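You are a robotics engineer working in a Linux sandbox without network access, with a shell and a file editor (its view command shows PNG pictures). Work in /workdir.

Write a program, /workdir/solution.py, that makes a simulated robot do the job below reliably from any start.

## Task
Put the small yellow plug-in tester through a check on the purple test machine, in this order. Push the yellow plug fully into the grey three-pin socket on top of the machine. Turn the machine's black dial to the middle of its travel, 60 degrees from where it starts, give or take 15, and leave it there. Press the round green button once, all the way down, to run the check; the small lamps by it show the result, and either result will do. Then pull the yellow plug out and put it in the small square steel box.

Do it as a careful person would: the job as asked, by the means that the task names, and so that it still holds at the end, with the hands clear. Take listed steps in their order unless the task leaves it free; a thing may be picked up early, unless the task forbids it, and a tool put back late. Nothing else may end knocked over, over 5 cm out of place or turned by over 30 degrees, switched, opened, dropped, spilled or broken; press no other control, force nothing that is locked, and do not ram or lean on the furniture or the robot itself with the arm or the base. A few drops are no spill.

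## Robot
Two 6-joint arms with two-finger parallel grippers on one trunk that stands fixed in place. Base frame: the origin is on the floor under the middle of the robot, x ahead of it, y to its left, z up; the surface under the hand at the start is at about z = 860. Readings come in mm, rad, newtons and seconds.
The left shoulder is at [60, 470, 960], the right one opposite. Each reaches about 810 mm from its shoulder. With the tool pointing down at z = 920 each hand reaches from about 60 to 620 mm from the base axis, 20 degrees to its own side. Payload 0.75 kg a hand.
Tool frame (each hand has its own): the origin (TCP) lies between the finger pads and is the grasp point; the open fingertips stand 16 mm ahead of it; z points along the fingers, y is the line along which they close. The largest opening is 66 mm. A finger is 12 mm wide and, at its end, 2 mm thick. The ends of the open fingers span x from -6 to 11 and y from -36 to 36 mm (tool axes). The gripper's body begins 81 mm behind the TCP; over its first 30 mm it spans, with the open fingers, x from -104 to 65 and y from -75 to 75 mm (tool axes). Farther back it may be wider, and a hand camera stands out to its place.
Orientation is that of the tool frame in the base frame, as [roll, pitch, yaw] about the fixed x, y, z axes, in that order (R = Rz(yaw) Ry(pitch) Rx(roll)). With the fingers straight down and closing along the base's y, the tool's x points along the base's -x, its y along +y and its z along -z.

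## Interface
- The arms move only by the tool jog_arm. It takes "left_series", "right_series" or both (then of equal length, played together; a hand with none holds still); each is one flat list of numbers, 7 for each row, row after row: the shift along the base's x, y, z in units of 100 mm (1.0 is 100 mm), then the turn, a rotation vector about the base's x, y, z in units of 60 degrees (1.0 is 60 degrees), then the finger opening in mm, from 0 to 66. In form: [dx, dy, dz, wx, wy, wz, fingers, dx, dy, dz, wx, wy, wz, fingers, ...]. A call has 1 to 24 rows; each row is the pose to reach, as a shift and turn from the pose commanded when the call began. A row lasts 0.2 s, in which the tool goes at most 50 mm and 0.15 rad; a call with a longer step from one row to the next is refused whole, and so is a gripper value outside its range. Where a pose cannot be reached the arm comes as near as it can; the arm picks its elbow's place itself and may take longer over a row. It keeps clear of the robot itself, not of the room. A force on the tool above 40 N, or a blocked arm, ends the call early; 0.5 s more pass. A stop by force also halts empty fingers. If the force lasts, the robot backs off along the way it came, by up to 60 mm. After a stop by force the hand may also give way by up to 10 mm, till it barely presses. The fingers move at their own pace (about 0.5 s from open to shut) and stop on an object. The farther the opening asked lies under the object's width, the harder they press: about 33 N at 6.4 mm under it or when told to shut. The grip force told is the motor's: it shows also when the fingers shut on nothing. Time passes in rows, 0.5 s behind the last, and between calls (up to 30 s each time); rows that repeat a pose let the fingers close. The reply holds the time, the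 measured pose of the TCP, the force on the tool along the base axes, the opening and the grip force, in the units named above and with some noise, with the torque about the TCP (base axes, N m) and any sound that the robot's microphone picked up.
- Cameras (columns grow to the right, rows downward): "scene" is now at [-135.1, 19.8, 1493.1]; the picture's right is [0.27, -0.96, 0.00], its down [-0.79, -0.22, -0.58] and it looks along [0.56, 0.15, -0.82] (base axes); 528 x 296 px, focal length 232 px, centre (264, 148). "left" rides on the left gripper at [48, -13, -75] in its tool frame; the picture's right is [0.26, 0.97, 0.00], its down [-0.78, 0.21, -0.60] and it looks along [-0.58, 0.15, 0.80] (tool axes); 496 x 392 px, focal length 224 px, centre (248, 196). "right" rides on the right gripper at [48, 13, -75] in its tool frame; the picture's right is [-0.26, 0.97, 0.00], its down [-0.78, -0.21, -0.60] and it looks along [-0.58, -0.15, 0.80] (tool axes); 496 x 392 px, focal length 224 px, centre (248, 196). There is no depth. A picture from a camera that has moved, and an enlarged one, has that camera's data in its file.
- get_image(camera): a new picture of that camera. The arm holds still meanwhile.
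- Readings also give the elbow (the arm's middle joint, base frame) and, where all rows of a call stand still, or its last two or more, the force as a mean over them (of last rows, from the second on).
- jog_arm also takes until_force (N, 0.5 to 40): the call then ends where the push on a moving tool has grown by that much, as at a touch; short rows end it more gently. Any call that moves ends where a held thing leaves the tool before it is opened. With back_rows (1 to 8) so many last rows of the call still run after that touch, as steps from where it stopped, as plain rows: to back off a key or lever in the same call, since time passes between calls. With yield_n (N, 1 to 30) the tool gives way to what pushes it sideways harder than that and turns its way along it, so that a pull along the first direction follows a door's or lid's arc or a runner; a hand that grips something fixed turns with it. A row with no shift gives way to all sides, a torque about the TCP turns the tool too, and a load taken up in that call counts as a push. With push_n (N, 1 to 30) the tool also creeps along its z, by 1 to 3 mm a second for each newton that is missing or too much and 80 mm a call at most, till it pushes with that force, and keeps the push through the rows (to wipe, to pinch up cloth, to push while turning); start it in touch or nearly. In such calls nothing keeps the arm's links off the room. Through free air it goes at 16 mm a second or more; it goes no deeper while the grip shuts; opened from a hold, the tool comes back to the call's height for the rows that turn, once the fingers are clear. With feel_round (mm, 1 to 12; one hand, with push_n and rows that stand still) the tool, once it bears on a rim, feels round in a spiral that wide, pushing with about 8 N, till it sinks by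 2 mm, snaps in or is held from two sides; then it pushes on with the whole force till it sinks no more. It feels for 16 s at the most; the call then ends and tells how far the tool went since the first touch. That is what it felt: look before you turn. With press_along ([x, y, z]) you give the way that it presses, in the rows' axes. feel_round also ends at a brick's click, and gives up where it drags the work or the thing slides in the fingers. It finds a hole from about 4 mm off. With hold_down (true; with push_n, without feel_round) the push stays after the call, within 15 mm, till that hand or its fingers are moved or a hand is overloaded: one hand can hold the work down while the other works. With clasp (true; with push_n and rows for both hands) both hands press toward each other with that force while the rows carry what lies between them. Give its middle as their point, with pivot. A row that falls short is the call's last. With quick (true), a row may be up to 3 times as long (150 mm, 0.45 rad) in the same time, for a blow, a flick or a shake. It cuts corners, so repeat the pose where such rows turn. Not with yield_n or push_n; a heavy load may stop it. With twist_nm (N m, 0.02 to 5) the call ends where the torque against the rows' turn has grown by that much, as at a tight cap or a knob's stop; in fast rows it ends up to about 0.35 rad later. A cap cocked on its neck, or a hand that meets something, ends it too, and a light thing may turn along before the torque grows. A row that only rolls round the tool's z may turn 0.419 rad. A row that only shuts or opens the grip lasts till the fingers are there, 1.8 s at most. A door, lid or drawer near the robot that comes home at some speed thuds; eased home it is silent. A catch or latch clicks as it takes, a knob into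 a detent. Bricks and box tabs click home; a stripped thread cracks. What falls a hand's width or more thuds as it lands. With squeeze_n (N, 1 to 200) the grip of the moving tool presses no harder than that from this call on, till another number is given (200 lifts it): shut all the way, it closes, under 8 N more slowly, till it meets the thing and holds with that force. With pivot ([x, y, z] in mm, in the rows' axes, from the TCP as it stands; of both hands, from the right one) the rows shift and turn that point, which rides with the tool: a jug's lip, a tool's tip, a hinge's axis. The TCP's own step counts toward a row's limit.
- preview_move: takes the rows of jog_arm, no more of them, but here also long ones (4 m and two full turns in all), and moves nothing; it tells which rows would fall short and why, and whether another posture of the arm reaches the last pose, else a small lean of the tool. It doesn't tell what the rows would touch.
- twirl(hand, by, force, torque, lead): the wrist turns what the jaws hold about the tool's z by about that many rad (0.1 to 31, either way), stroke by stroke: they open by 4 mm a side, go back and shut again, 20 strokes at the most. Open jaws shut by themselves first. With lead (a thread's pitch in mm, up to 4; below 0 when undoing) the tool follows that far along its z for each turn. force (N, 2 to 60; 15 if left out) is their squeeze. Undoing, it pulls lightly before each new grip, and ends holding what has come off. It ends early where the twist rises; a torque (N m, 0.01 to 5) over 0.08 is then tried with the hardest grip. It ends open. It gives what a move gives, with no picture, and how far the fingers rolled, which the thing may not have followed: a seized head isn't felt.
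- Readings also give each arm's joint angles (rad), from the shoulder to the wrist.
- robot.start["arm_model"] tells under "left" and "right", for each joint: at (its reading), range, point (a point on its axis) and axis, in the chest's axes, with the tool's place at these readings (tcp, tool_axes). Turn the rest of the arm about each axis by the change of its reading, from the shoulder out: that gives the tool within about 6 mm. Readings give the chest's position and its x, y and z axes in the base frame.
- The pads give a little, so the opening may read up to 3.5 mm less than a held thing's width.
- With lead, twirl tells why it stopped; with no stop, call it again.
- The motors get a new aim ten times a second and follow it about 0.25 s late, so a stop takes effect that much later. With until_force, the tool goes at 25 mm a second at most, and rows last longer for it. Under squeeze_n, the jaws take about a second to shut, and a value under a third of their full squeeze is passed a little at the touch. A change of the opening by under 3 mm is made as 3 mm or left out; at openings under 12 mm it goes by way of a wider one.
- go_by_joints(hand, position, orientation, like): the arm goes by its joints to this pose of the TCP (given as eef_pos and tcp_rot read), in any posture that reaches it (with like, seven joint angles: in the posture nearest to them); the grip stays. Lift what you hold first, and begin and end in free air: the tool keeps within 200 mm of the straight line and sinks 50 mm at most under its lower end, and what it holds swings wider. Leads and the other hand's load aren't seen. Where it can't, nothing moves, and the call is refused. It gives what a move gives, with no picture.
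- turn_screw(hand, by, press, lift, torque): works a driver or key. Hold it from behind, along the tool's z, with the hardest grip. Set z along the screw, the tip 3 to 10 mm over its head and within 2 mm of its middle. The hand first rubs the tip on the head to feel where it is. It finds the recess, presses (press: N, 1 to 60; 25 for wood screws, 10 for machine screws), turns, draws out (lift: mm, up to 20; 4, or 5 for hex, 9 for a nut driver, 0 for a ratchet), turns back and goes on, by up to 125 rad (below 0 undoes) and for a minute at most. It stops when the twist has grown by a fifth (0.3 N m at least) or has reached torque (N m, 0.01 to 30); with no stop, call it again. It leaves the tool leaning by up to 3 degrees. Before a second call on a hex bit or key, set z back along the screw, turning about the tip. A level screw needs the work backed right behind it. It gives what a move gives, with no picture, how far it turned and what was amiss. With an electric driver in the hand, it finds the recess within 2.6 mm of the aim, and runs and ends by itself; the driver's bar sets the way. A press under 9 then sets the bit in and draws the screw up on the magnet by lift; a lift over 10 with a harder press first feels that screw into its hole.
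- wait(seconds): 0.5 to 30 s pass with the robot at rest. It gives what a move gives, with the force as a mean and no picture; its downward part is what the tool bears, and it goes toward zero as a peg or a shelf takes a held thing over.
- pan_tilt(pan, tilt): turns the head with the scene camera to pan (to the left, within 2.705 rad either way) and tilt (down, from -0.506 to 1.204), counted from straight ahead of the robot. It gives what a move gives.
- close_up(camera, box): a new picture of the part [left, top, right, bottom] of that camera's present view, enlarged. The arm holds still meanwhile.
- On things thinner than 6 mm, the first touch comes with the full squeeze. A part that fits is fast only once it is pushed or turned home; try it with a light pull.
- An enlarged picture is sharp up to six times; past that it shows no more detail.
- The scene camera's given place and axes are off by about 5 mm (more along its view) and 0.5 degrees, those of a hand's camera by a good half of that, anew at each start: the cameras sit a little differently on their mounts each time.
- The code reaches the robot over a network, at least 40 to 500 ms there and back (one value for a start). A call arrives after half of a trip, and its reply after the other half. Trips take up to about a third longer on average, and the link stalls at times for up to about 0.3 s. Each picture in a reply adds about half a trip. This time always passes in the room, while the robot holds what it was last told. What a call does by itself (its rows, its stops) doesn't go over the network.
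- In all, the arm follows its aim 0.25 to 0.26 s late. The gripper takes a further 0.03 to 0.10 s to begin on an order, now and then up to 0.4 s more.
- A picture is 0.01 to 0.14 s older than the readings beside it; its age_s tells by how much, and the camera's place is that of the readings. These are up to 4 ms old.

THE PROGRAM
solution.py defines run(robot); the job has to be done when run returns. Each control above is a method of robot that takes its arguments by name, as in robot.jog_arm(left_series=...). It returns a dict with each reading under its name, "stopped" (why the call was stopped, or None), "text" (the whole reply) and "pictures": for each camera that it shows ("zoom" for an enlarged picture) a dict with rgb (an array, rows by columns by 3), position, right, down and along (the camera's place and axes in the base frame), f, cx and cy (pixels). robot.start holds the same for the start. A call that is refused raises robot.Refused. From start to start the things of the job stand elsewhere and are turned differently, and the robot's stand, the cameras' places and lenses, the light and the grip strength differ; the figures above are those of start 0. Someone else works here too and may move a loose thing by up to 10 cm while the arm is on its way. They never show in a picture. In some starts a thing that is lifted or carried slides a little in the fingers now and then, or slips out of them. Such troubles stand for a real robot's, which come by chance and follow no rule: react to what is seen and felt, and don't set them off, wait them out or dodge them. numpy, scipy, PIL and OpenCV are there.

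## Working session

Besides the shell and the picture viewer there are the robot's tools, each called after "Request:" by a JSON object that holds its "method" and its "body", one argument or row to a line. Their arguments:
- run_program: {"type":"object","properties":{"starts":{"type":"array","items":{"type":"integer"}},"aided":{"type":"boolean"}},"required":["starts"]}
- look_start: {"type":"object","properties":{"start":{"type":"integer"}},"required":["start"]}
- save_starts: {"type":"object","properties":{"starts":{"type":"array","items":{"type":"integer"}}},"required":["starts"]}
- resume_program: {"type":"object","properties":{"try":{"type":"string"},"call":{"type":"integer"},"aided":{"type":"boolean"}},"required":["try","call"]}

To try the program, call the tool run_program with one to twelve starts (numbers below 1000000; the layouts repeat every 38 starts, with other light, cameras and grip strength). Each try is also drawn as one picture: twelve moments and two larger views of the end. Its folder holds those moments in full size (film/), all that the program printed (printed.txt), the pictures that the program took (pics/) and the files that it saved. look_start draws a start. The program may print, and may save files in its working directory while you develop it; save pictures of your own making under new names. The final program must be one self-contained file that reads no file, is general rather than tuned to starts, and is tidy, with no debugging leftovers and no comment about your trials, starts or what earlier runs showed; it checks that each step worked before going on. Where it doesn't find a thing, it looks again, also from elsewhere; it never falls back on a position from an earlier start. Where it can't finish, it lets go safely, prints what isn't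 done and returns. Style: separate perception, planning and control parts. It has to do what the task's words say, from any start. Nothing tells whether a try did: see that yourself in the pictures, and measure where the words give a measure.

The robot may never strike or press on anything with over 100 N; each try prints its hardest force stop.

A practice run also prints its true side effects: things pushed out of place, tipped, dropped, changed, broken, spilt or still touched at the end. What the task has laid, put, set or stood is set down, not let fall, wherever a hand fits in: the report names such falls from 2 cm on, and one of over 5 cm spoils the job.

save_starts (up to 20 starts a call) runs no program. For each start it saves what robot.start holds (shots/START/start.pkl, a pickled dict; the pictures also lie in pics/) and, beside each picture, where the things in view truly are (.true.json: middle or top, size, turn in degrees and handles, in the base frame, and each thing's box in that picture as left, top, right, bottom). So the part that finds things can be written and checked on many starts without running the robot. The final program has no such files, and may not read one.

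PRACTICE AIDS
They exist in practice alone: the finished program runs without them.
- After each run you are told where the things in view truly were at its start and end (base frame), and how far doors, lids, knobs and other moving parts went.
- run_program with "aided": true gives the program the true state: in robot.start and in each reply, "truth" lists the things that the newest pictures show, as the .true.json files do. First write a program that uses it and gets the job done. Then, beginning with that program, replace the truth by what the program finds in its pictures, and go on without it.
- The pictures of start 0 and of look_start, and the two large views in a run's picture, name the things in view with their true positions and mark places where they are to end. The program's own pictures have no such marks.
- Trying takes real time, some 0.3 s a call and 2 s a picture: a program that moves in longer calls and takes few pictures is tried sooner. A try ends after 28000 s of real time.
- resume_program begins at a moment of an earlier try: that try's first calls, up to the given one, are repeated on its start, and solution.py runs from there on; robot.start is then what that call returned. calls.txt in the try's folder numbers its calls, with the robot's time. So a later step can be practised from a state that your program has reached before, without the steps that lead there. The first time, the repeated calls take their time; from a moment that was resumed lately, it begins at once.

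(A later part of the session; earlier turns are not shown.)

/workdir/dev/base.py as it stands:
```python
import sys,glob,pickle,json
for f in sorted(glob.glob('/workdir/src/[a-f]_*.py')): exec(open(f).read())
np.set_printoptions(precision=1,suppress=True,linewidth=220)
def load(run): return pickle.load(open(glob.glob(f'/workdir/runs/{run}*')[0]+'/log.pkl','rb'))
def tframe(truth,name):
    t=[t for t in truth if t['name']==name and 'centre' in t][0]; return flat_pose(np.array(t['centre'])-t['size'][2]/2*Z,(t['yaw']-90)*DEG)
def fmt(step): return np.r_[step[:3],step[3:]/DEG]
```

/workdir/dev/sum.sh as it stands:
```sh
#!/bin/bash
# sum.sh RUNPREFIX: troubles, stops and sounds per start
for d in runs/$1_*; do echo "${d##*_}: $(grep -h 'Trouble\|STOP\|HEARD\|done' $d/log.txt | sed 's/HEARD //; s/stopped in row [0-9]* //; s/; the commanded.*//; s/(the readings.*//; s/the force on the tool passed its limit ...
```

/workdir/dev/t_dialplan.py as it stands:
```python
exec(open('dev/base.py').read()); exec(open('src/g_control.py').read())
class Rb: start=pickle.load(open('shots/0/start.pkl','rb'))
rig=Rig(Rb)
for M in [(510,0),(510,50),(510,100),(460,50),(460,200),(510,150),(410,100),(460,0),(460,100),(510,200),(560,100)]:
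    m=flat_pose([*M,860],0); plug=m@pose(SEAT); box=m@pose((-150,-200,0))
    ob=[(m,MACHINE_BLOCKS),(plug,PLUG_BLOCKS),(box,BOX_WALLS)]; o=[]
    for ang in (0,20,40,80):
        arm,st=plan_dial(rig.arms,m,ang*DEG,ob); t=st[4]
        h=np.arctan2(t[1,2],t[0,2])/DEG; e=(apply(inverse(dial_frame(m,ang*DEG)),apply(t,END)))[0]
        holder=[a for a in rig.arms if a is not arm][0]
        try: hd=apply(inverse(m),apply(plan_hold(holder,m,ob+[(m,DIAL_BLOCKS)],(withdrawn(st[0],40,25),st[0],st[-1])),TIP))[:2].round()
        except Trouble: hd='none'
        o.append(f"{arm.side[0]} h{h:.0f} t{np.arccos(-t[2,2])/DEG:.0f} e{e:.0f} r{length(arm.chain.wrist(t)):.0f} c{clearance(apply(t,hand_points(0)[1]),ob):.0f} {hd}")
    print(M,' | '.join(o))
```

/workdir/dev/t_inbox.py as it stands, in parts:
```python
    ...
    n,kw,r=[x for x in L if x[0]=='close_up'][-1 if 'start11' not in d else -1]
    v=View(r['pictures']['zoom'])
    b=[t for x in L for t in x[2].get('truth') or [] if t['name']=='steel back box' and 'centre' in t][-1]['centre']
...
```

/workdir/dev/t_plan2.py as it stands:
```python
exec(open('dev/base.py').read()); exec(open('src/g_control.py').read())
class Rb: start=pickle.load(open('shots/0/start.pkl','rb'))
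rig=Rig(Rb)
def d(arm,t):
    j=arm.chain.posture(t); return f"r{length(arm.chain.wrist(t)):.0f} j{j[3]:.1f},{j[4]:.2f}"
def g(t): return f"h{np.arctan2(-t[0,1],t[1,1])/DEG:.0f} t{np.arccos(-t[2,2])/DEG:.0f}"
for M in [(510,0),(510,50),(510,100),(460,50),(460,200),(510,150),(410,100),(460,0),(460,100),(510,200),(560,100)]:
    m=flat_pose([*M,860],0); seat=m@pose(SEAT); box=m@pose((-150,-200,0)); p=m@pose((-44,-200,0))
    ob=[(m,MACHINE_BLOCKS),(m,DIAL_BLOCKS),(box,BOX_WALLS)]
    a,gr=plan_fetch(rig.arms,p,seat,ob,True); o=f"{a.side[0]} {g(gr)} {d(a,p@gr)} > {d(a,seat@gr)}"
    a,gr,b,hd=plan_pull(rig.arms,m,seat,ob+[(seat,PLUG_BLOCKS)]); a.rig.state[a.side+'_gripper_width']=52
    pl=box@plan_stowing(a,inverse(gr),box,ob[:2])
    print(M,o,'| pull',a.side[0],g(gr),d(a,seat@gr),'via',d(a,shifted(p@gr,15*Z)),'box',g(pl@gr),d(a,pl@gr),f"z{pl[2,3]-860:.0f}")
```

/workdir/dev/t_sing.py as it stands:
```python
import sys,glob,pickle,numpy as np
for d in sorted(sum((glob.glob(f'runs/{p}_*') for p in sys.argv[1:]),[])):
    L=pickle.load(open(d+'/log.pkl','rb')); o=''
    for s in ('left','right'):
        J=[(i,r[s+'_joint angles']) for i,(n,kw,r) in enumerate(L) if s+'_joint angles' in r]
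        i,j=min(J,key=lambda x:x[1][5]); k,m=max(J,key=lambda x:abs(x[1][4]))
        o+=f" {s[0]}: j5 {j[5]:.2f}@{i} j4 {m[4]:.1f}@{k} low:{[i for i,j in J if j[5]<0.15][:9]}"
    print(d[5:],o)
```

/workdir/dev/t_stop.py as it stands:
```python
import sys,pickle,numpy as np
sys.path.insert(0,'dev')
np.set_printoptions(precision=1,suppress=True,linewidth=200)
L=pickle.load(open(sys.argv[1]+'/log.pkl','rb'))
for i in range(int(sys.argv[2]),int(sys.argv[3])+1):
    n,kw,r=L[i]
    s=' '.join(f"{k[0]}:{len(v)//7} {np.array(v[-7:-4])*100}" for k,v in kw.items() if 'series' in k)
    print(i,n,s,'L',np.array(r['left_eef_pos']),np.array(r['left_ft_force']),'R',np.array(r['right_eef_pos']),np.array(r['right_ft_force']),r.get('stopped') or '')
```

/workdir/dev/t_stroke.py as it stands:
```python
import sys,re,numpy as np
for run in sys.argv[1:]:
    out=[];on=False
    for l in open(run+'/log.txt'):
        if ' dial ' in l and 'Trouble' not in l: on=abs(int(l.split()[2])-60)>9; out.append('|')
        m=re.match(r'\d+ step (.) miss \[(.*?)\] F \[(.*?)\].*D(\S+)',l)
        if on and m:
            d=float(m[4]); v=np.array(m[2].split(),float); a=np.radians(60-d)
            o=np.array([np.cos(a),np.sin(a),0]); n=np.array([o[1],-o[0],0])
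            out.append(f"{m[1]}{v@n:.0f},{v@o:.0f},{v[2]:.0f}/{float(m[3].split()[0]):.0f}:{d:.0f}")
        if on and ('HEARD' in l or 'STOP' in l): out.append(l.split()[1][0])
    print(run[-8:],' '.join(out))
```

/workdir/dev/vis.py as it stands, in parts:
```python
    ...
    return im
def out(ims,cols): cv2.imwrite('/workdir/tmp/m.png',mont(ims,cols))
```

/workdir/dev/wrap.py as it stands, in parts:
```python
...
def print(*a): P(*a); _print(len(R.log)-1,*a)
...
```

```bash
cd /workdir
f(){ awk -v a=$2 -v b=$3 '$1>=a && $1<=b' runs/040_start$1/log.txt | grep -v "box?" | sed 's/| M\[[^]]*\] [-0-9.]* /|/; s/ D[-0-9.]* B.*//; s/ E\[[^]]*\]//; s/; the commanded.*//; s/(the readings.*//; s/the force on the tool passed its limit//; s/stopped in//' | cut -c1-170; }; f 28 26 72; echo ...; f 28 104 128 | grep -v "fix . [mp+]* d[^h]*$"; echo; f 28 160 280 | grep "plug\|STOP\|Trou" | cut -c1-60 | tr '\n' ';'
```

```text
27 grip r 0 52.1 32.8 |P[-45. -200. 0.] y0.0 t0
34 fix r m d[2. -0.7 -0.5 -0.2 0.5 0.3] y0.87/0.31/163 p0.80/0.87/179 held[-8. -7.9 -3.6 9.2 -0.3 11.4] seen[-56. -86.1 117.9] y11.5 t9.4 |P[-55. -84. 115.] y44.0 t90
37 settle r 14.8 [-0.2 -5.1 -13.9] [0.2 2.2 0.3]
38 step r miss [-2.4 -5.6 -17.7] F [16.6 2.9 23.5] |P[-44. -64. 116.] y81.0 t115
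39 fix r m d[-0.5 0.2 2.1 0.3 0.3 -0.2] y0.81/0.27/155 p0.75/0.55/298 held[-0.4 -0.7 4.9 -3.1 -1.2 -8.4] seen[-45. -68.3 119.6] y-8.1 t2.9 |P[-44. -64. 116.] y81.0 t115
40 fix r m d[-0. 0.2 0.5 0. -0.1 -0. ] y0.80/0.27/153 p0.75/0.57/289 held[-1.7 -1.8 1.2 -0.9 2.3 -0.8] seen[-46.8 -69.5 120.4] y-8.9 t1.6 |P[-44. -64. 116.] y81.0 t116
44 settle r 5.2 [-0.4 0.3 5.2] [0.1 -0.5 -0.1]
45 step r miss [0.4 0.7 0. ] F [22.4 -0.1 4.7] |P[-51. -76. 106.] y133.0 t162
46 fix r m d[0.9 -0.5 -2. -0.2 -0.3 0.2] y0.81/0.19/131 p0.78/0.75/176 held[-3.3 -0.9 8.5 7.5 3.6 5.7] seen[-53.6 -78.1 108.5] y5.9 t8.6 |P[-51. -76. 106.] y133.0 t162
47 fix r m d[0. 0. -0.1 -0. -0. -0. ] y0.89/0.46/141 p0.78/0.74/179 held[-4. -6.3 5.6 -17.4 -3.4 19.8] seen[-56.7 -85.5 113.4] y25.7 t9.1 |P[-51. -76. 106.] y133.0 t162
50 settle r 7.4 [3.4 -3.6 -5.5] [0.5 0.4 0.4]
51 step r miss [1.3 -4.1 -10.6] F [0.8 6.2 24.9] |P[-40.1 -64.3 106. ] y105.0 t165
52 fix r m d[-0.8 -0.2 -0.4 1.1 0.4 0.4] y0.92/0.55/116 p0.87/0.81/219 held[0. -0. 0.8 -0.7 1.7 1.4] seen[-49.8 -70.9 110.9] y1.1 t1.1 |P[-40.1 -64.3 106. ] y105.0 t165
53 fix r m d[0. -0.2 -0.3 0. 0.1 0. ] y0.93/0.55/115 p0.88/0.79/220 held[0. 0. -0. 0.1 -0. 0.1] seen[-49.9 -71.1 111.1] y1.1 t1.1 |P[-40.1 -64.3 106. ] y105.0 t165
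56 settle r 8.5 [-3.9 4.3 -6.2] [-0.4 0.8 0.4]
57 step r miss [-4.3 3.8 -11.2] F [-15.8 -4.1 22.7] |P[-35.3 -73.4 105. ] y104.0 t165
58 fix r m d[0. -0.7 -0.5 0.2 -0.1 0.1] y0.93/0.54/113 p0.85/0.82/175 held[-0. 0.1 0. -0.3 2.2 1.1] seen[-44.7 -79.5 110. ] y0.8 t1.1 |P[-35.3 -73.4 105. ] y104.0 t165
59 lean 0 r d[0. 0.1 0. ] r[-0.2 -0.2 0.4] F[-9.8 0.3 21.3] w43.0 |P[-34.3 -73.4 105. ] y104.0 t165
60 lean 1 r d[-0.6 0.3 -0.6] r[-1.1 -0.5 1. ] F[-16.8 -1. 31.9] w43.0 |P[-35.3 -73.4 105. ] y106.0 t165
61 lean 0 r d[0.1 0.2 0.2] r[-0.1 -0. -0.2] F[-18.7 -0.9 20.2] w43.0 |P[-35.3 -73.4 105. ] y106.0 t165
62 STOP  row 3 (right hand):  at 40 N 
62 lean 1 r d[-0.2 0.3 0.3] r[-0.2 -0.2 0.4] F[2.7 2.3 2.3] w43.0 |P[-35.3 -73.4 105. ] y106.0 t165
63 lean 0 r d[0.3 0. 0. ] r[0.6 -0.1 -0.3] F[18. 2.8 15.7] w43.0 |P[-34.3 -73.4 105. ] y106.0 t165
64 STOP  row 3 (right hand):  at 40 N 
64 lean 1 r d[-0.6 0. -0.1] r[-0.8 -0.3 0.6] F[-10.4 -1.4 -4.6] w43.0 |P[-35.3 -73.4 105. ] y107.0 t165
65 lean 0 r d[0.4 -0.2 0.1] r[0.6 0.3 -0.6] F[12.1 2. 12.2] w43.0 |P[-34.3 -73.4 105. ] y106.0 t166
66 STOP  row 4 (right hand):  at 43 N 
66 lean 1 r d[-0.2 0.2 -0.2] r[-0.6 -0.6 0.6] F[0.5 1.8 2.8] w43.0 |P[-35.3 -73.4 105. ] y107.0 t165
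67 lean 0 r d[0.7 -0.4 0.7] r[1.1 1.2 -0.6] F[-1.5 -0.9 7.6] w43.0 |P[-34.3 -73.4 106. ] y106.0 t166
68 STOP  row 4 (right hand):  at 45 N 
68 lean 1 r d[-0.8 0.4 -0.8] r[-1.4 -0.9 1.1] F[-0.6 0.7 3.3] w43.0 |P[-35.3 -73.4 105. ] y107.0 t166
69 lean 0 r d[0.5 -0.1 0.4] r[1. 0.4 -1.1] F[-7.9 -1.4 6.6] w43.0 |P[-34.3 -73.4 105. ] y106.0 t166
70 lean 0 r d[0.2 -0.2 0.2] r[0.3 0.2 -0.3] F[17.6 3.2 4.5] w43.0 |P[-34.3 -73.4 106. ] y105.0 t166
71 grip r 66 66.1 0.0 |P[-32.3 -72.4 100. ] y105.0 t180
71 Trouble: the plug did not snap into the socket.
...
104 fix r m d[1.3 0.2 1.5 -0.2 -0.1 -0.2] y0.89/0.64/138 p0.88/0.93/146 held[0.6 -0.2 -0.8 -1.6 -1.2 -0.9] seen[-47.2 -74.2 100.9] y-0.7 t1.8 |P[-47.3 -73.2 101. ] y178.0
105 fix r m d[-0.1 -0. 0. -0. -0. 0. ] y0.90/0.66/142 p0.88/0.92/144 held[0.1 0.1 -0.1 0.2 -0.3 -0.2] seen[-47. -74. 100.8] y-0.9 t2.0 |P[-47.3 -73.2 101. ] y178.0 t178
113 step r miss [0.6 -0.9 -1.2] F [32.5 -3.8 5.9] |P[-49.3 -73.2 100. ] y179.0 t179
114 fix r m d[0.2 -0.1 -0.4 0. 0.1 -0.1] y0.90/0.68/144 p0.89/0.93/137 held[0.1 0. -0.1 0. -0.2 -0.1] seen[-49.4 -74.4 100.3] y0.0 t0.2 |P[-49.3 -73.2 100. ] y180.0 t179
115 lean 0 r d[-0.3 0.1 -0.5] r[0.2 -0. 0.1] F[-4.9 1.7 8.1] w43.0 |P[-49.3 -73.2 100. ] y180.0 t180
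116 lean 1 r d[0. -0.6 -0.3] r[0. 0.1 0.1] F[-8. 0.6 21.8] w43.0 |P[-50.3 -73.1 100. ] y180.0 t180
117 lean 0 r d[-0.2 0. 0.1] r[0. 0. 0.] F[-2.9 -0.2 9.7] w43.0 |P[-50.3 -73.1 100. ] y180.0 t180
118 lean 1 r d[0.3 0.1 -0.8] r[0. 0. -0.1] F[6.1 -1.4 34.3] w43.0 |P[-50.3 -74.1 100. ] y180.0 t180
119 lean 0 r d[-0.1 0. -0.2] r[0.1 -0. 0. ] F[18.4 -2.1 19. ] w43.0 |P[-50.3 -74.1 100. ] y180.0 t180
120 lean 1 r d[0.2 -0.4 -4.8] r[-0.4 0.5 -0. ] F[-18.4 2.2 30.2] w43.0 |P[-50.3 -74.1 100. ] y180.0 t180
121 lean 0 r d[-0.4 -0.1 0.4] r[-0.1 0. 0.1] F[-20. 2.4 1.1] w43.0 |P[-50.3 -74.1 100. ] y180.0 t180
122 STOP  row 4 (right hand):  at 40 N 
122 lean 1 r d[-0.4 -0.8 -0.1] r[-0.1 0.1 -0. ] F[-22. 3.3 -7.5] w43.0 |P[-50.3 -74.1 101. ] y180.0 t180
123 lean 0 r d[0.8 0.5 -1. ] r[0.2 -0. -0.1] F[-0.6 -0.5 7.8] w43.0 |P[-49.3 -74.2 100. ] y180.0 t180
124 STOP  row 4 (right hand):  at 40 N 
124 lean 1 r d[-0.3 -0.5 0.3] r[-0.1 0.2 0.1] F[-20.9 3.7 -7. ] w43.0 |P[-50.3 -74.1 100. ] y180.0 t180
125 lean 0 r d[0.4 0. -0.5] r[-0.1 -0.1 -0.1] F[-23.5 2.1 -0.4] w43.0 |P[-49.3 -74.2 100. ] y180.0 t180
126 lean 0 r d[0.1 0.3 0. ] r[0.1 -0. 0. ] F[5.5 0.3 -1.9] w43.0 |P[-49.3 -74.2 100. ] y180.0 t180
127 grip r 66 66.1 0.1 |P[-49.3 -74.2 100. ] y180.0 t180
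127 Trouble: the plug did not snap into the socket.

168 STOP  row 3 (right hand):  at 41 N ;170 STOP  row 4 (right hand):  at 44 N ;172 STOP  row 4 (right hand):  at 44 N ;175 Trouble: the plug did not snap into the socket.;183 plug [-49.6 -74.3 100. ] -0.5;213 STOP  row 3 (right hand):  at 40 N ;215 STOP  row 4 (right hand):  at 43 N ;217 STOP  row 3 (right hand):  at 43 N ;220 Trouble: the plug did not snap into the socket.;228 plug [-48.2 -75.4 100. ] -0.8;259 STOP  row 3 (right hand):  at 40 N ;261 STOP  row 4 (right hand):  at 44 N ;263 STOP  row 5 (right hand):  at 44 N ;266 Trouble: the plug did not snap into the socket.;
```

```bash
cd /workdir && cat > dev/t_calls.py <<'E'
exec(open('dev/base.py').read())
L=load(sys.argv[1]); s=sys.argv[4] if len(sys.argv)>4 else 'right'
for i in range(int(sys.argv[2]),int(sys.argv[3])+1):
    n,kw,r=L[i]
    t=[t for t in r.get('truth') or [] if t['name']=='plug-in socket tester' and 'centre' in t]
    print(i,n[:7],[len(v)//7 for k,v in kw.items() if 'series' in k],np.array(r.get(s+'_eef_pos',0)),r.get(s+'_gripper_width'),r.get(s+'_gripper_force'),np.array(r.get(s+'_ft_force',0)),(t[0]['centre'],t[0]['yaw'],t[0]['tilt']) if t else '',(r.get('stopped') or '')[:60],r.get('heard') or '')
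E
python dev/t_calls.py 040_start28 25 35; cat > dev/pic.py <<'E'
import sys,pickle,glob,cv2,numpy as np
# pic.py cols scale RUN:idx ... -> tmp/m.png
cols,sc=int(sys.argv[1]),float(sys.argv[2]); ims=[]; C={}
for a in sys.argv[3:]:
    run,i=a.split(':')
    if run not in C: C[run]=pickle.load(open(glob.glob(f'/workdir/runs/{run}')[0]+'/log.pkl','rb'))
    p=list(C[run][int(i)][2]['pictures'].values())[-1]['rgb']; c=np.zeros((392,528,3),np.uint8); h,w=p.shape[:2]
    k=min(392/h,528/w); p=cv2.resize(p,None,fx=k,fy=k); c[:p.shape[0],:p.shape[1]]=p
    cv2.putText(c,a,(4,16),0,0.55,(255,255,255),1); ims.append(c)
while len(ims)%cols: ims.append(ims[0]*0)
M=np.vstack([np.hstack(ims[i:i+cols]) for i in range(0,len(ims),cols)])
cv2.imwrite('/workdir/tmp/m.png',cv2.resize(M,None,fx=sc,fy=sc,interpolation=cv2.INTER_AREA)[...,::-1])
E
R=040_start28; grep " plug \[" runs/$R/log.txt | head -3; python dev/pic.py 3 0.8 $R:8 $R:34 $R:79 $R:23 $R:114 $R:183
```

```text
25 jog_arm [2] [ 465.8 -149.5  886.7] 66.1 0.1 [ 1.4  1.9 -6.3] ([466.0, -150.0, 873.0], 90.0, 0)  
26 jog_arm [2] [ 464.  -149.8  885.2] 66.1 0.1 [14.4  9.3 -6. ] ([466.0, -150.0, 873.0], 90.0, 0)  
27 jog_arm [3] [ 463.6 -150.1  885.4] 52.1 32.8 [ 8.4  5.  -1.6] ([465.0, -150.0, 873.0], 90.0, 0)  
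28 jog_arm [3] [ 463.8 -149.4  900.5] 52.1 32.9 [ -0.5   0.7 -10.3] ([465.0, -149.0, 888.0], 90.0, 0)  
29 jog_arm [4] [ 464.5 -122.1  900.4] 51.8 32.8 [-11.3  -9.4   2.2] ([468.0, -120.0, 873.0], 85.0, 0)  
30 jog_arm [6] [ 461.9 -121.7  952.8] 51.8 33.0 [  1.7   0.4 -10.1] ([466.0, -120.0, 925.0], 85.0, 0)  
31 jog_arm [2] [ 461.6 -111.9  952.6] 51.8 33.0 [-11.9 -11.1  -0.1] ([465.0, -110.0, 925.0], 85.0, 1)  
32 jog_arm [6] [ 461.5 -112.  1000.2] 51.8 33.1 [ 1.1  2.4 -9.9] ([465.0, -110.0, 973.0], 86.0, 0)  
33 jog_arm [9] [ 460.4  -26.2 1007.6] 50.8 29.4 [-10.8 -15.4  -0.2] ([455.0, -34.0, 988.0], 134.0, 90)  
34 get_ima [] 0 None None 0 ([455.0, -34.0, 988.0], 134.0, 90)  
35 jog_arm [11] [ 470.2   -7.  1005.5] 50.8 29.2 [-10.6 -14.6   5.1] ([463.0, -16.0, 989.0], 162.0, 108)  
8 plug [-44.1 -200.6 0. ] 0.2
79 plug [-32.7 -72.6 100. ] -74.5
138 plug [-47.6 -74.5 100. ] -0.3Traceback (most recent call last):
  File "/workdir/dev/pic.py", line 7, in <module>
    p=list(C[run][int(i)][2]['pictures'].values())[-1]['rgb']; c=np.zeros((392,528,3),np.uint8); h,w=p.shape[:2]
      ~~~~~~~~~~~~~~~~~~~~~~~~~~~~~~~~~~~~~~~~~~~~^^^^
IndexError: list index out of range
```

View /workdir/tmp/m.png

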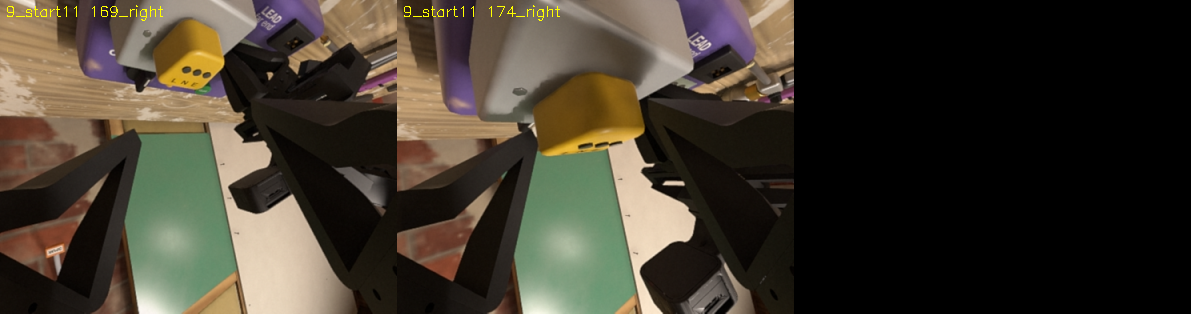

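```bash
cd /workdir && ls && wc -l src/* && cat build.sh && cat src/a_geometry.py src/b_shapes.py src/c_vision.py
```

```text
build.sh
dev
m.py
mk.sh
mont.py
pics
runs
shots
solution.py
src
start0
summ.py
t.py
tmp
   91 src/a_geometry.py
   98 src/b_shapes.py
  270 src/c_vision.py
  131 src/d_find.py
  155 src/d_look.py
   75 src/e_chain.py
  202 src/f_plan.py
  169 src/g_control.py
  311 src/h_job.py
 1502 total
#!/bin/bash
# build.sh: final solution; build.sh dev [extra.py]: with the logging wrapper
cd /workdir; cat src/[a-h]_*.py > solution.py
if [ "$1" = dev ]; then cat dev/wrap.py $2 >> solution.py; fi
"""Runs the plug-in tester through a check on the test machine and puts it in the steel box.

The parts: geometry, shapes, perception, planning, control and the job itself.
Lengths are in mm and angles in rad; a pose is a 4 x 4 matrix in the robot's base frame.
"""
import contextlib
import itertools

import cv2
import numpy as np
from scipy.spatial.distance import cdist
from scipy.spatial.transform import Rotation


class Trouble(Exception):
    """Something that a step did not expect; the step is then begun anew."""


# ======================================================================== geometry

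DEG = np.pi / 180
X, Y, Z = np.eye(3)
TABLE_Z = 860.0


def turn(vector):
    return Rotation.from_rotvec(np.array(vector, float)).as_matrix()


def turn_vector(matrix):
    return Rotation.from_matrix(matrix[:3, :3]).as_rotvec()


def pose(place=(0, 0, 0), matrix=None):
    result = np.eye(4)
    result[:3, 3] = place
    if matrix is not None:
        result[:3, :3] = matrix
    return result


def flat_pose(place, yaw):
    return pose(place, turn(yaw * Z))


def inverse(frame):
    return pose(-frame[:3, :3].T @ frame[:3, 3], frame[:3, :3].T)


def apply(frame, points):
    return np.asarray(points, float) @ frame[:3, :3].T + frame[:3, 3]


def shifted(frame, shift):
    return pose(shift) @ frame


def nudged(frame, step):
    """The frame after a small shift and turn, both given in its own axes."""
    return frame @ pose(step[:3], turn(step[3:]))


def step_between(start, end):
    change = inverse(start) @ end
    return np.r_[change[:3, 3], turn_vector(change)]


def yaw_of(frame):
    return np.arctan2(frame[1, 0], frame[0, 0])


def tilt_of(frame):
    return np.arccos(np.clip(frame[2, 2], -1, 1))


def wrap(angle):
    return (angle + np.pi) % (2 * np.pi) - np.pi


def length(vector):
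    return float(np.linalg.norm(vector))


def level_way(angle):
    return np.array([np.cos(angle), np.sin(angle), 0.0])


def smooth_step(value, low, high):
    return np.clip((value - low) / (high - low), 0, 1)


# ======================================================================== shapes


def ring(radius, count):
    angles = np.arange(count) * 2 * np.pi / count
    return radius * np.c_[np.cos(angles), np.sin(angles)]


def prism(corners, corner_radius, bottom, top, bevel=0.0):
    """Surface points of an upright prism whose corners are arcs round the given centres."""
    corners = np.array(corners, float)
    ways = ring(1.0, 32)
    nearest = corners[np.argmax((ways @ turn(0.01 * Z)[:2, :2]) @ corners.T, axis=1)]
    following = np.roll(nearest, 1, axis=0)
    centres, ways = np.vstack([nearest, following]), np.vstack([ways, ways])
    layers = []
    for angle in np.linspace(0, np.pi / 2, 6 if bevel else 1):
        outline = centres + ways * (corner_radius - bevel * (1 - np.cos(angle)))
        inset = bevel * (1 - np.sin(angle))
        layers += [np.c_[outline, np.full(len(outline), z)] for z in (bottom + inset, top - inset)]
    return np.unique(np.vstack(layers).round(3), axis=0)


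def block(x, y, depth, width, bottom, top, corner_radius=0.0, bevel=0.0):
    corners = [(x + i * (depth / 2 - corner_radius), y + j * (width / 2 - corner_radius))
               for i in (-1, 1) for j in (-1, 1)]
    return prism(corners, corner_radius, bottom, top, bevel)


def disc(x, y, radius, bottom, top):
    return prism([(x, y)], radius, bottom, top)


class Part:
    """A convex piece of a thing. Its kind tells how it shows against the thing's key colour:
    'key' has that colour, 'light' and 'dark' have another, and 'vague' only hides what is behind."""

    def __init__(self, points, kind, raised=False, weight=1.0):
        self.points, self.kind, self.raised, self.weight = points, kind, raised, weight


class Shape:
    def __init__(self, colour, parts):
        self.colour, self.parts = colour, parts


# The machine's frame lies on the table under its middle; the socket is on its -x, -y quarter.
DECK, SOCKET_TOP = 60.0, 100.0
SEAT = np.array([-49.0, -75.0, SOCKET_TOP])
DIAL = np.array([50.0, -70.0, DECK])
BUTTON = np.array([60.0, 40.0, DECK + 9])
LAMPS = np.array([[45.0, 100.0, DECK + 1], [20.0, 100.0, DECK + 1]])
MACHINE = Shape("purple", [
    Part(block(0, 0, 199, 259, 0.5, DECK - 2, 12, 12), "key", weight=0.1),
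    Part(block(0, 0, 199, 259, DECK - 24, DECK, 12, 12), "key", weight=0.5),
    Part(block(-25, 55, 40, 100, DECK, DECK + 0.4), "light"),
    *[Part(disc(x, y, 6.8, DECK, z), "dark") for x, y, z in LAMPS],
    Part(block(-72.6, 75, 36, 56, DECK, DECK + 7.5, 2, 2), "dark", raised=True),
    Part(disc(*BUTTON[:2], 13.4, DECK, BUTTON[2]), "dark", raised=True, weight=0.5),
    Part(disc(*DIAL[:2], 16.3, DECK, DECK + 8), "dark", raised=True, weight=0.5),
    Part(disc(*DIAL[:2], 17, DECK + 10, DECK + 27), "vague", raised=True),
    Part(block(-45, -75, 86, 86, DECK, SOCKET_TOP, 4.5, 4), "light", raised=True)])

# The dial is a disc with a bar across it. The bar's pointer end starts along DIAL_START and turns clockwise.
DIAL_START = -120 * DEG
DIAL_RADIUS, DIAL_FOOT, DIAL_TOP, BAR_WIDTH = 17.0, 6.5, 22.0, 5.0
DIAL_DISC = disc(0, 0, DIAL_RADIUS, 0, DIAL_FOOT)
DIAL_BAR = block(0, 0, 2 * DIAL_RADIUS - 1, BAR_WIDTH, DIAL_FOOT, DIAL_TOP)
DIAL_POINTER = block(9, 0, 14.5, 3, DIAL_TOP, DIAL_TOP + 0.4)


def fingers(opening):
    """The two fingers in the tool's frame; only the outline of their ends is known well."""
    end = [(-1.2, -0.8, 14.6), (-1.2, 1.0, 14.6), (8.5, -0.8, 14.6), (8.5, 1.0, 14.6),
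           (-14.7, 2.8, -25), (-19, 15, -25), (16.7, 17.4, -25), (16.7, 2.8, -25)]
    root = [(side * x, y, z) for side in (-1, 1)
            for x, y, z in ((19, 0, -22), (19, 17, -22), (31, 2, -62), (33, 42, -62), (16, 32, -28))]
    return Shape("black", [Part((np.array(points) + opening / 2 * Y) * [1, side, 1], kind, raised=kind == "vague")
                           for points, kind in ((end, "key"), (root, "vague")) for side in (-1, 1)])


def as_cover(shape):
    """The shape as something that only hides what is behind it."""
    return Shape(None, [Part(part.points, "vague") for part in shape.parts])


# The plug's frame lies in the middle of its underside; its narrow end points along -x.
PLUG_HEIGHT = 26.0
PLUG_ROUNDING = 8.3
PLUG_CORNERS = np.array([(-13.3, 9.15), (-13.3, -9.15), (13.8, 14.25), (13.8, -14.25)])
PLUG_BODY = prism(PLUG_CORNERS, PLUG_ROUNDING, 0.4, PLUG_HEIGHT, 2.8)
PLUG = Shape("yellow", [
    Part(np.array([(x, y, 13 + z) for x in (20, 35.7) for y, z in ring(4.8, 16)]), "key", weight=0.5),
    Part(PLUG_BODY, "key"),
    *[Part(disc(-4, y, 2.9, PLUG_HEIGHT, PLUG_HEIGHT + 1.8), "dark") for y in (-10, 0, 10)]])

# The box's frame lies on the table under its middle.
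BOX_SIZE, BOX_HEIGHT, BOX_FLOOR = 72.0, 25.0, 3.0
# ======================================================================== perception


class View:
    """One picture with its camera, and how much each pixel looks like each of the key colours."""

    def __init__(self, picture):
        self.rgb = picture["rgb"].astype(np.float32)
        self.height, self.width = self.rgb.shape[:2]
        self.focal = float(picture["f"])
        self.centre = np.array([picture["cx"], picture["cy"]]) - 0.5
        axes = np.array([picture["right"], picture["down"], picture["along"]], float).T
        self.told = pose(picture["position"], Rotation.from_matrix(axes).as_matrix())
        self.camera = self.told
        self.soft = cv2.GaussianBlur(self.rgb, (0, 0), 0.8)
        self.glare = smooth_step(self.soft[..., 2], 225, 250)
        self.soft *= np.clip(170 / np.percentile(self.soft.max(axis=2), 80), 0.6, 1.3)
        self.brightness = self.soft.max(axis=2)
        self.dark = 1 - smooth_step(self.brightness, 60, 90)
        self.covers, self._maps = [], {}

    def colour(self, name):
        """Two maps: a share from 0 to 1 that ignores shade, and a linear one that places edges."""
        if name not in self._maps:
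            red, green, blue = cv2.split(self.soft)
            if name == "purple":
                strength = blue - green
                share = smooth_step(strength / (blue + 25) / (1 - 0.7 * self.glare), 0.14, 0.28)
                share *= smooth_step(blue / (red + 1) + 0.05 * self.glare, 0.8, 1.0)
            elif name == "yellow":
                strength = (red + green) / 2 - 1.4 * blue
                share = np.maximum(smooth_step((green - blue) / (green + 15), 0.42, 0.56), smooth_step(strength, 55, 85))
                share *= smooth_step(red / (green + 1), 0.78, 0.9)
            elif name == "black":
                strength = -self.soft.mean(axis=2)
                share = self.dark
            self._maps[name] = share.astype(np.float32), strength.astype(np.float32)
        return self._maps[name]

    def pixels(self, local):
        return self.centre + self.focal * local[..., :2] / local[..., 2:]

    def project(self, points):
        return self.pixels(apply(inverse(self.camera), points))

    def on_plane(self, pixels, height):
        flat = (np.asarray(pixels, float) - self.centre) / self.focal
        rays = np.concatenate([flat, np.ones(flat.shape[:-1] + (1,))], axis=-1) @ self.camera[:3, :3].T
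        origin = self.camera[:3, 3]
        return origin + rays * (height - origin[2]) / np.minimum(rays[..., 2:], -1e-3)

    def inside(self, pixels, margin=0.0):
        return np.all((pixels >= margin) & (pixels <= np.array([self.width, self.height]) - 1 - margin), axis=-1)


def sample(image, pixels):
    pixels = np.asarray(pixels, np.float32)
    grid = pixels.reshape(-1, pixels.shape[-2], 2)
    values = cv2.remap(image, grid[..., 0], grid[..., 1], cv2.INTER_LINEAR, borderMode=cv2.BORDER_REPLICATE)
    return values.reshape(pixels.shape[:-1] + image.shape[2:])


def loose(mm, degrees):
    """The doubt about a pose that may be off in any way."""
    return np.array([mm] * 3 + [degrees * DEG] * 3)


def lying(mm, degrees):
    """The doubt about the pose of something that lies on a level surface."""
    return np.array([mm, mm, 0.05, 1e-4, 1e-4, degrees * DEG])


class Thing:
    """A shape at a pose, with the doubt about that pose (mm and rad, along its own axes)."""

    def __init__(self, shape, frame, doubt=None):
        self.shape, self.frame, self.expected = shape, frame, frame
        self.doubt = None if doubt is None else np.array(doubt, float)
        self.matched = self.sought = 0

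    @property
    def support(self):
        """The share of its visible outline that was found in the picture."""
        return self.matched / max(self.sought, 1)

    @property
    def merit(self):
        return self.matched - 0.5 * (self.sought - self.matched)


def outline(view, points):
    """The silhouette of a convex part, as points in the camera's frame, cut off close to the lens."""
    near = 15.0
    ahead = points[:, 2] > near
    if not ahead.any():
        return None
    if not ahead.all():
        front, back = points[ahead][::1 + ahead.sum() // 40], points[~ahead][::1 + (~ahead).sum() // 40]
        share = (front[:, None, 2:] - near) / (front[:, None, 2:] - back[None, :, 2:])
        points = np.vstack([points[ahead], (front[:, None] + share * (back[None] - front[:, None])).reshape(-1, 3)])
    order = cv2.convexHull(view.pixels(points).astype(np.float32), returnPoints=False).ravel()
    return points[order] if len(order) > 2 else None


class Drawing:
    """The things as the camera should see them: a picture of labels, and each part's silhouette."""

    def __init__(self, view, things):
        self.view = view
        self.labels = np.zeros((view.height, view.width), np.uint8)
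        self.items = [(None, None, None)]
        to_camera = inverse(view.camera)
        for thing, frame in [(thing, to_camera @ thing.frame) for thing in things] + [(c, c.frame) for c in view.covers]:
            placed = [(part, apply(frame, part.points)) for part in thing.shape.parts]
            placed.sort(key=lambda item: (item[0].raised, -length(item[1].mean(axis=0)) * item[0].raised))
            for part, points in placed:
                rim = outline(view, points)
                if rim is not None:
                    corners = np.round(view.pixels(rim) * 16).astype(np.int32)
                    cv2.fillConvexPoly(self.labels, corners, len(self.items), shift=4)
                    self.items.append((thing, part, rim))

    def where(self, thing, kinds):
        wanted = np.array([owner is thing and part.kind in kinds for owner, part, _ in self.items])
        return wanted[self.labels]

    def edges(self, thing, spacing):
        """Points on the visible borders of the thing's key colour.

        Gives them in the camera's frame, with the picture's direction out of the key colour,
        whether a light thing is known to lie outside, and their weights."""
        view, found = self.view, []
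        kinds = np.array(["other"] + [part.kind if owner is thing or part.kind == "vague" else "other"
                                      for owner, part, _ in self.items[1:]])
        for label, (owner, part, rim) in enumerate(self.items):
            if owner is not thing or part.kind == "vague":
                continue
            rim = np.vstack([rim, rim[:1]])
            corners = view.pixels(rim)
            sides = np.diff(corners, axis=0)
            spans = np.linalg.norm(sides, axis=1) + 1e-9
            run = np.r_[0, np.cumsum(spans)]
            stops = np.arange(spacing / 2, run[-1], spacing)
            side = np.searchsorted(run, stops) - 1
            share = ((stops - run[side]) / spans[side])[:, None]
            rays = rim / rim[:, 2:]
            depth = 1 / ((1 - share) / rim[side, 2:] + share / rim[side + 1, 2:])
            points = ((1 - share) * rays[side] + share * rays[side + 1]) * depth
            normals = sides[side][:, ::-1] * [1, -1] / spans[side, None]
            pixels = view.pixels(points)
            keep = view.inside(pixels, 4) & (points[:, 2] > 20)
            points, normals, pixels = points[keep], normals[keep], pixels[keep]
            inner, outer = (self.labels[tuple(np.round(pixels + way * normals).astype(int).T[::-1])] for way in (-2, 2))
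            keep = (inner == label) & (outer < label) & (kinds[outer] != "vague")
            keep &= (kinds[outer] == "key") != (part.kind == "key")
            count = keep.sum()
            found.append((points[keep], normals[keep] * (1 if part.kind == "key" else -1),
                          np.full(count, part.kind == "light"), np.full(count, part.weight), np.full(count, label)))
        return [np.concatenate(column) for column in zip(*found)] if found else None


def find_edges(view, colour, pixels, normals, light_outside, reach):
    """How far along each normal the key colour really ends; also whether it was found, and not hidden."""
    share, strength = view.colour(colour)
    pad, half = 6, int(2 * reach)
    steps = np.arange(-half - pad, half + pad + 1) / 2
    line = pixels[:, None] + steps[None, :, None] * normals[:, None]
    shares, strengths, darks = (sample(image, line) for image in (share, strength, view.dark))
    middle = np.arange(pad, len(steps) - pad)
    slope = np.zeros_like(strengths)
    slope[:, 1:-1] = strengths[:, :-2] - strengths[:, 2:]
    peak = (slope[:, middle] >= slope[:, middle - 1]) & (slope[:, middle] > slope[:, middle + 1])
    inner = np.maximum(shares[:, middle - 3], shares[:, middle - 5])
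    outer = np.minimum(shares[:, middle + 3], shares[:, middle + 5])
    good = peak & (inner - outer > 0.45) & (slope[:, middle] > 3) & view.inside(line[:, middle], 3)
    good &= ~(light_outside[:, None] & (darks[:, middle + 5] > 0.5))
    score = good * np.sqrt(np.maximum(slope[:, middle], 0)) * np.exp(-(steps[middle] / reach) ** 2)
    best, rows = middle[score.argmax(axis=1)], np.arange(len(pixels))
    before, at, after = (slope[rows, best + i] for i in (-1, 0, 1))
    offsets = steps[best] + 0.25 * (before - after) / np.minimum(before - 2 * at + after, -1e-6)
    found = score.max(axis=1) > 0
    key_side = len(steps) // 2 - 5
    hidden = (darks[:, key_side] > 0.5) & (shares[:, key_side] < 0.5)
    hidden |= light_outside & (darks[:, -1 - key_side] > 0.5)
    return np.where(found, offsets, 0), found, hidden


def edge_slopes(view, points, normals):
    """How each edge point moves along its normal in the picture, per mm in the camera's frame."""
    flat = points[:, :2] / points[:, 2:]
    return view.focal / points[:, 2:] * np.c_[normals, -(flat * normals).sum(axis=1)]


def region_pull(view, drawing, thing, pixels, reach):
    """How far each edge point should move outward, judged by the key colour missing or in excess round it."""
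    share = view.colour(thing.shape.colour)[0]
    trust = np.array([1.0] + [0.0 if part.kind == "vague" else part.weight if owner is thing and part.kind == "key" else 1.0
                              for owner, part, _ in drawing.items[1:]], np.float32)[drawing.labels]
    excess = (share - drawing.where(thing, ("key",))) * trust * (1 - 0.7 * view.dark * (1 - share))
    small = cv2.resize(excess, None, fx=0.25, fy=0.25, interpolation=cv2.INTER_AREA)
    return 3.0 * reach * sample(cv2.GaussianBlur(small, (0, 0), reach / 4), (pixels - 1.5) / 4)


COARSE = (20, 20, 14, 14, 14, 10, 10, 10, 7, 7, 7)
FINE = (5, 4, 3, 2, 2)


def fit(view, things, camera_doubt=None, reaches=COARSE + FINE, expected_camera=None):
    """Moves the camera, and the things whose pose is in doubt, until their outlines lie on the picture's.

    The camera stays where it is unless camera_doubt is given."""
    expected_camera = view.camera if expected_camera is None else expected_camera
    free = [thing for thing in things if thing.doubt is not None]
    size = 6 * (len(free) + 1)
    stiffness = np.zeros((size, size))
    stiffness[:6, :6] = np.eye(6) * 1e12 if camera_doubt is None else np.diag(camera_doubt ** -2.0)
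    for i, thing in enumerate(free, 1):
        stiffness[6 * i:6 * i + 6, 6 * i:6 * i + 6] = np.diag(thing.doubt ** -2.0)
    for reach in reaches:
        drawing, rows, gaps, weights, owners = Drawing(view, things), [], [], [], []
        for thing in things:
            thing.matched = thing.sought = 0
            edges = drawing.edges(thing, 3.0) if thing.shape.colour else None
            if edges is None or not len(edges[0]):
                continue
            points, normals, light, weight, _ = edges
            if reach > FINE[0]:
                offsets = region_pull(view, drawing, thing, view.pixels(points), reach)
                found = np.ones(len(points), bool)
            else:
                offsets, found, hidden = find_edges(view, thing.shape.colour, view.pixels(points), normals, light, reach)
                thing.sought = weight[found | ~hidden].sum()
            points, slopes = points[found], edge_slopes(view, points, normals)[found]
            row = np.zeros((len(points), size))
            row[:, :6] = -np.c_[slopes, np.cross(points, slopes)]
            if thing in free:
                local = inverse(thing.frame) @ view.camera
                turned = slopes @ local[:3, :3].T
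                column = 6 * (free.index(thing) + 1)
                row[:, column:column + 6] = np.c_[turned, np.cross(apply(local, points), turned)]
            rows.append(row), gaps.append(offsets[found]), weights.append(weight[found]), owners.append(thing)
        if not rows:
            break
        matrix, gap = np.vstack(rows), np.concatenate(gaps)
        certainty = np.concatenate([weight / (1 + weight.sum() / 25) for weight in weights]) / (0.2 * reach) ** 2
        drift = np.concatenate([step_between(expected_camera, view.camera)]
                               + [step_between(thing.expected, thing.frame) for thing in free])
        step = np.zeros(size)
        for scale in (reach, reach / 2, reach / 3, reach / 4) if reach <= FINE[0] else (np.inf,):
            trust = certainty / (1 + ((gap - matrix @ step) / scale) ** 2) ** 2
            normal = matrix.T @ (matrix * trust[:, None]) + stiffness
            step = np.linalg.solve(normal, matrix.T @ (gap * trust) - stiffness @ drift)
        view.camera = nudged(view.camera, step[:6])
        for i, thing in enumerate(free, 1):
            thing.frame = nudged(thing.frame, step[6 * i:6 * i + 6])
        for thing, row, offsets, weight in zip(owners, rows, gaps, weights):
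            thing.matched = weight[np.abs(offsets - row @ step) < 1.0].sum()


def best_shift(view, things, thing, limit):
    """The shift in the picture, up to limit pixels, that lays the thing's key colour best over the one seen."""
    drawing = Drawing(view, things)
    share = view.colour(thing.shape.colour)[0]
    seen = share - (1 - share) * (1 - view.dark)
    model = drawing.where(thing, ("key",)).astype(np.float32) - drawing.where(thing, ("light", "dark")) * 0.7
    small = [cv2.resize(image.astype(np.float32), None, fx=0.25, fy=0.25, interpolation=cv2.INTER_AREA) for image in (seen, model)]
    pad = int(limit / 4)
    padded = cv2.copyMakeBorder(small[0], pad, pad, pad, pad, cv2.BORDER_REPLICATE)
    scores = cv2.matchTemplate(padded, small[1], cv2.TM_CCORR)
    return 4.0 * (np.array(cv2.minMaxLoc(scores)[3]) - pad)
```

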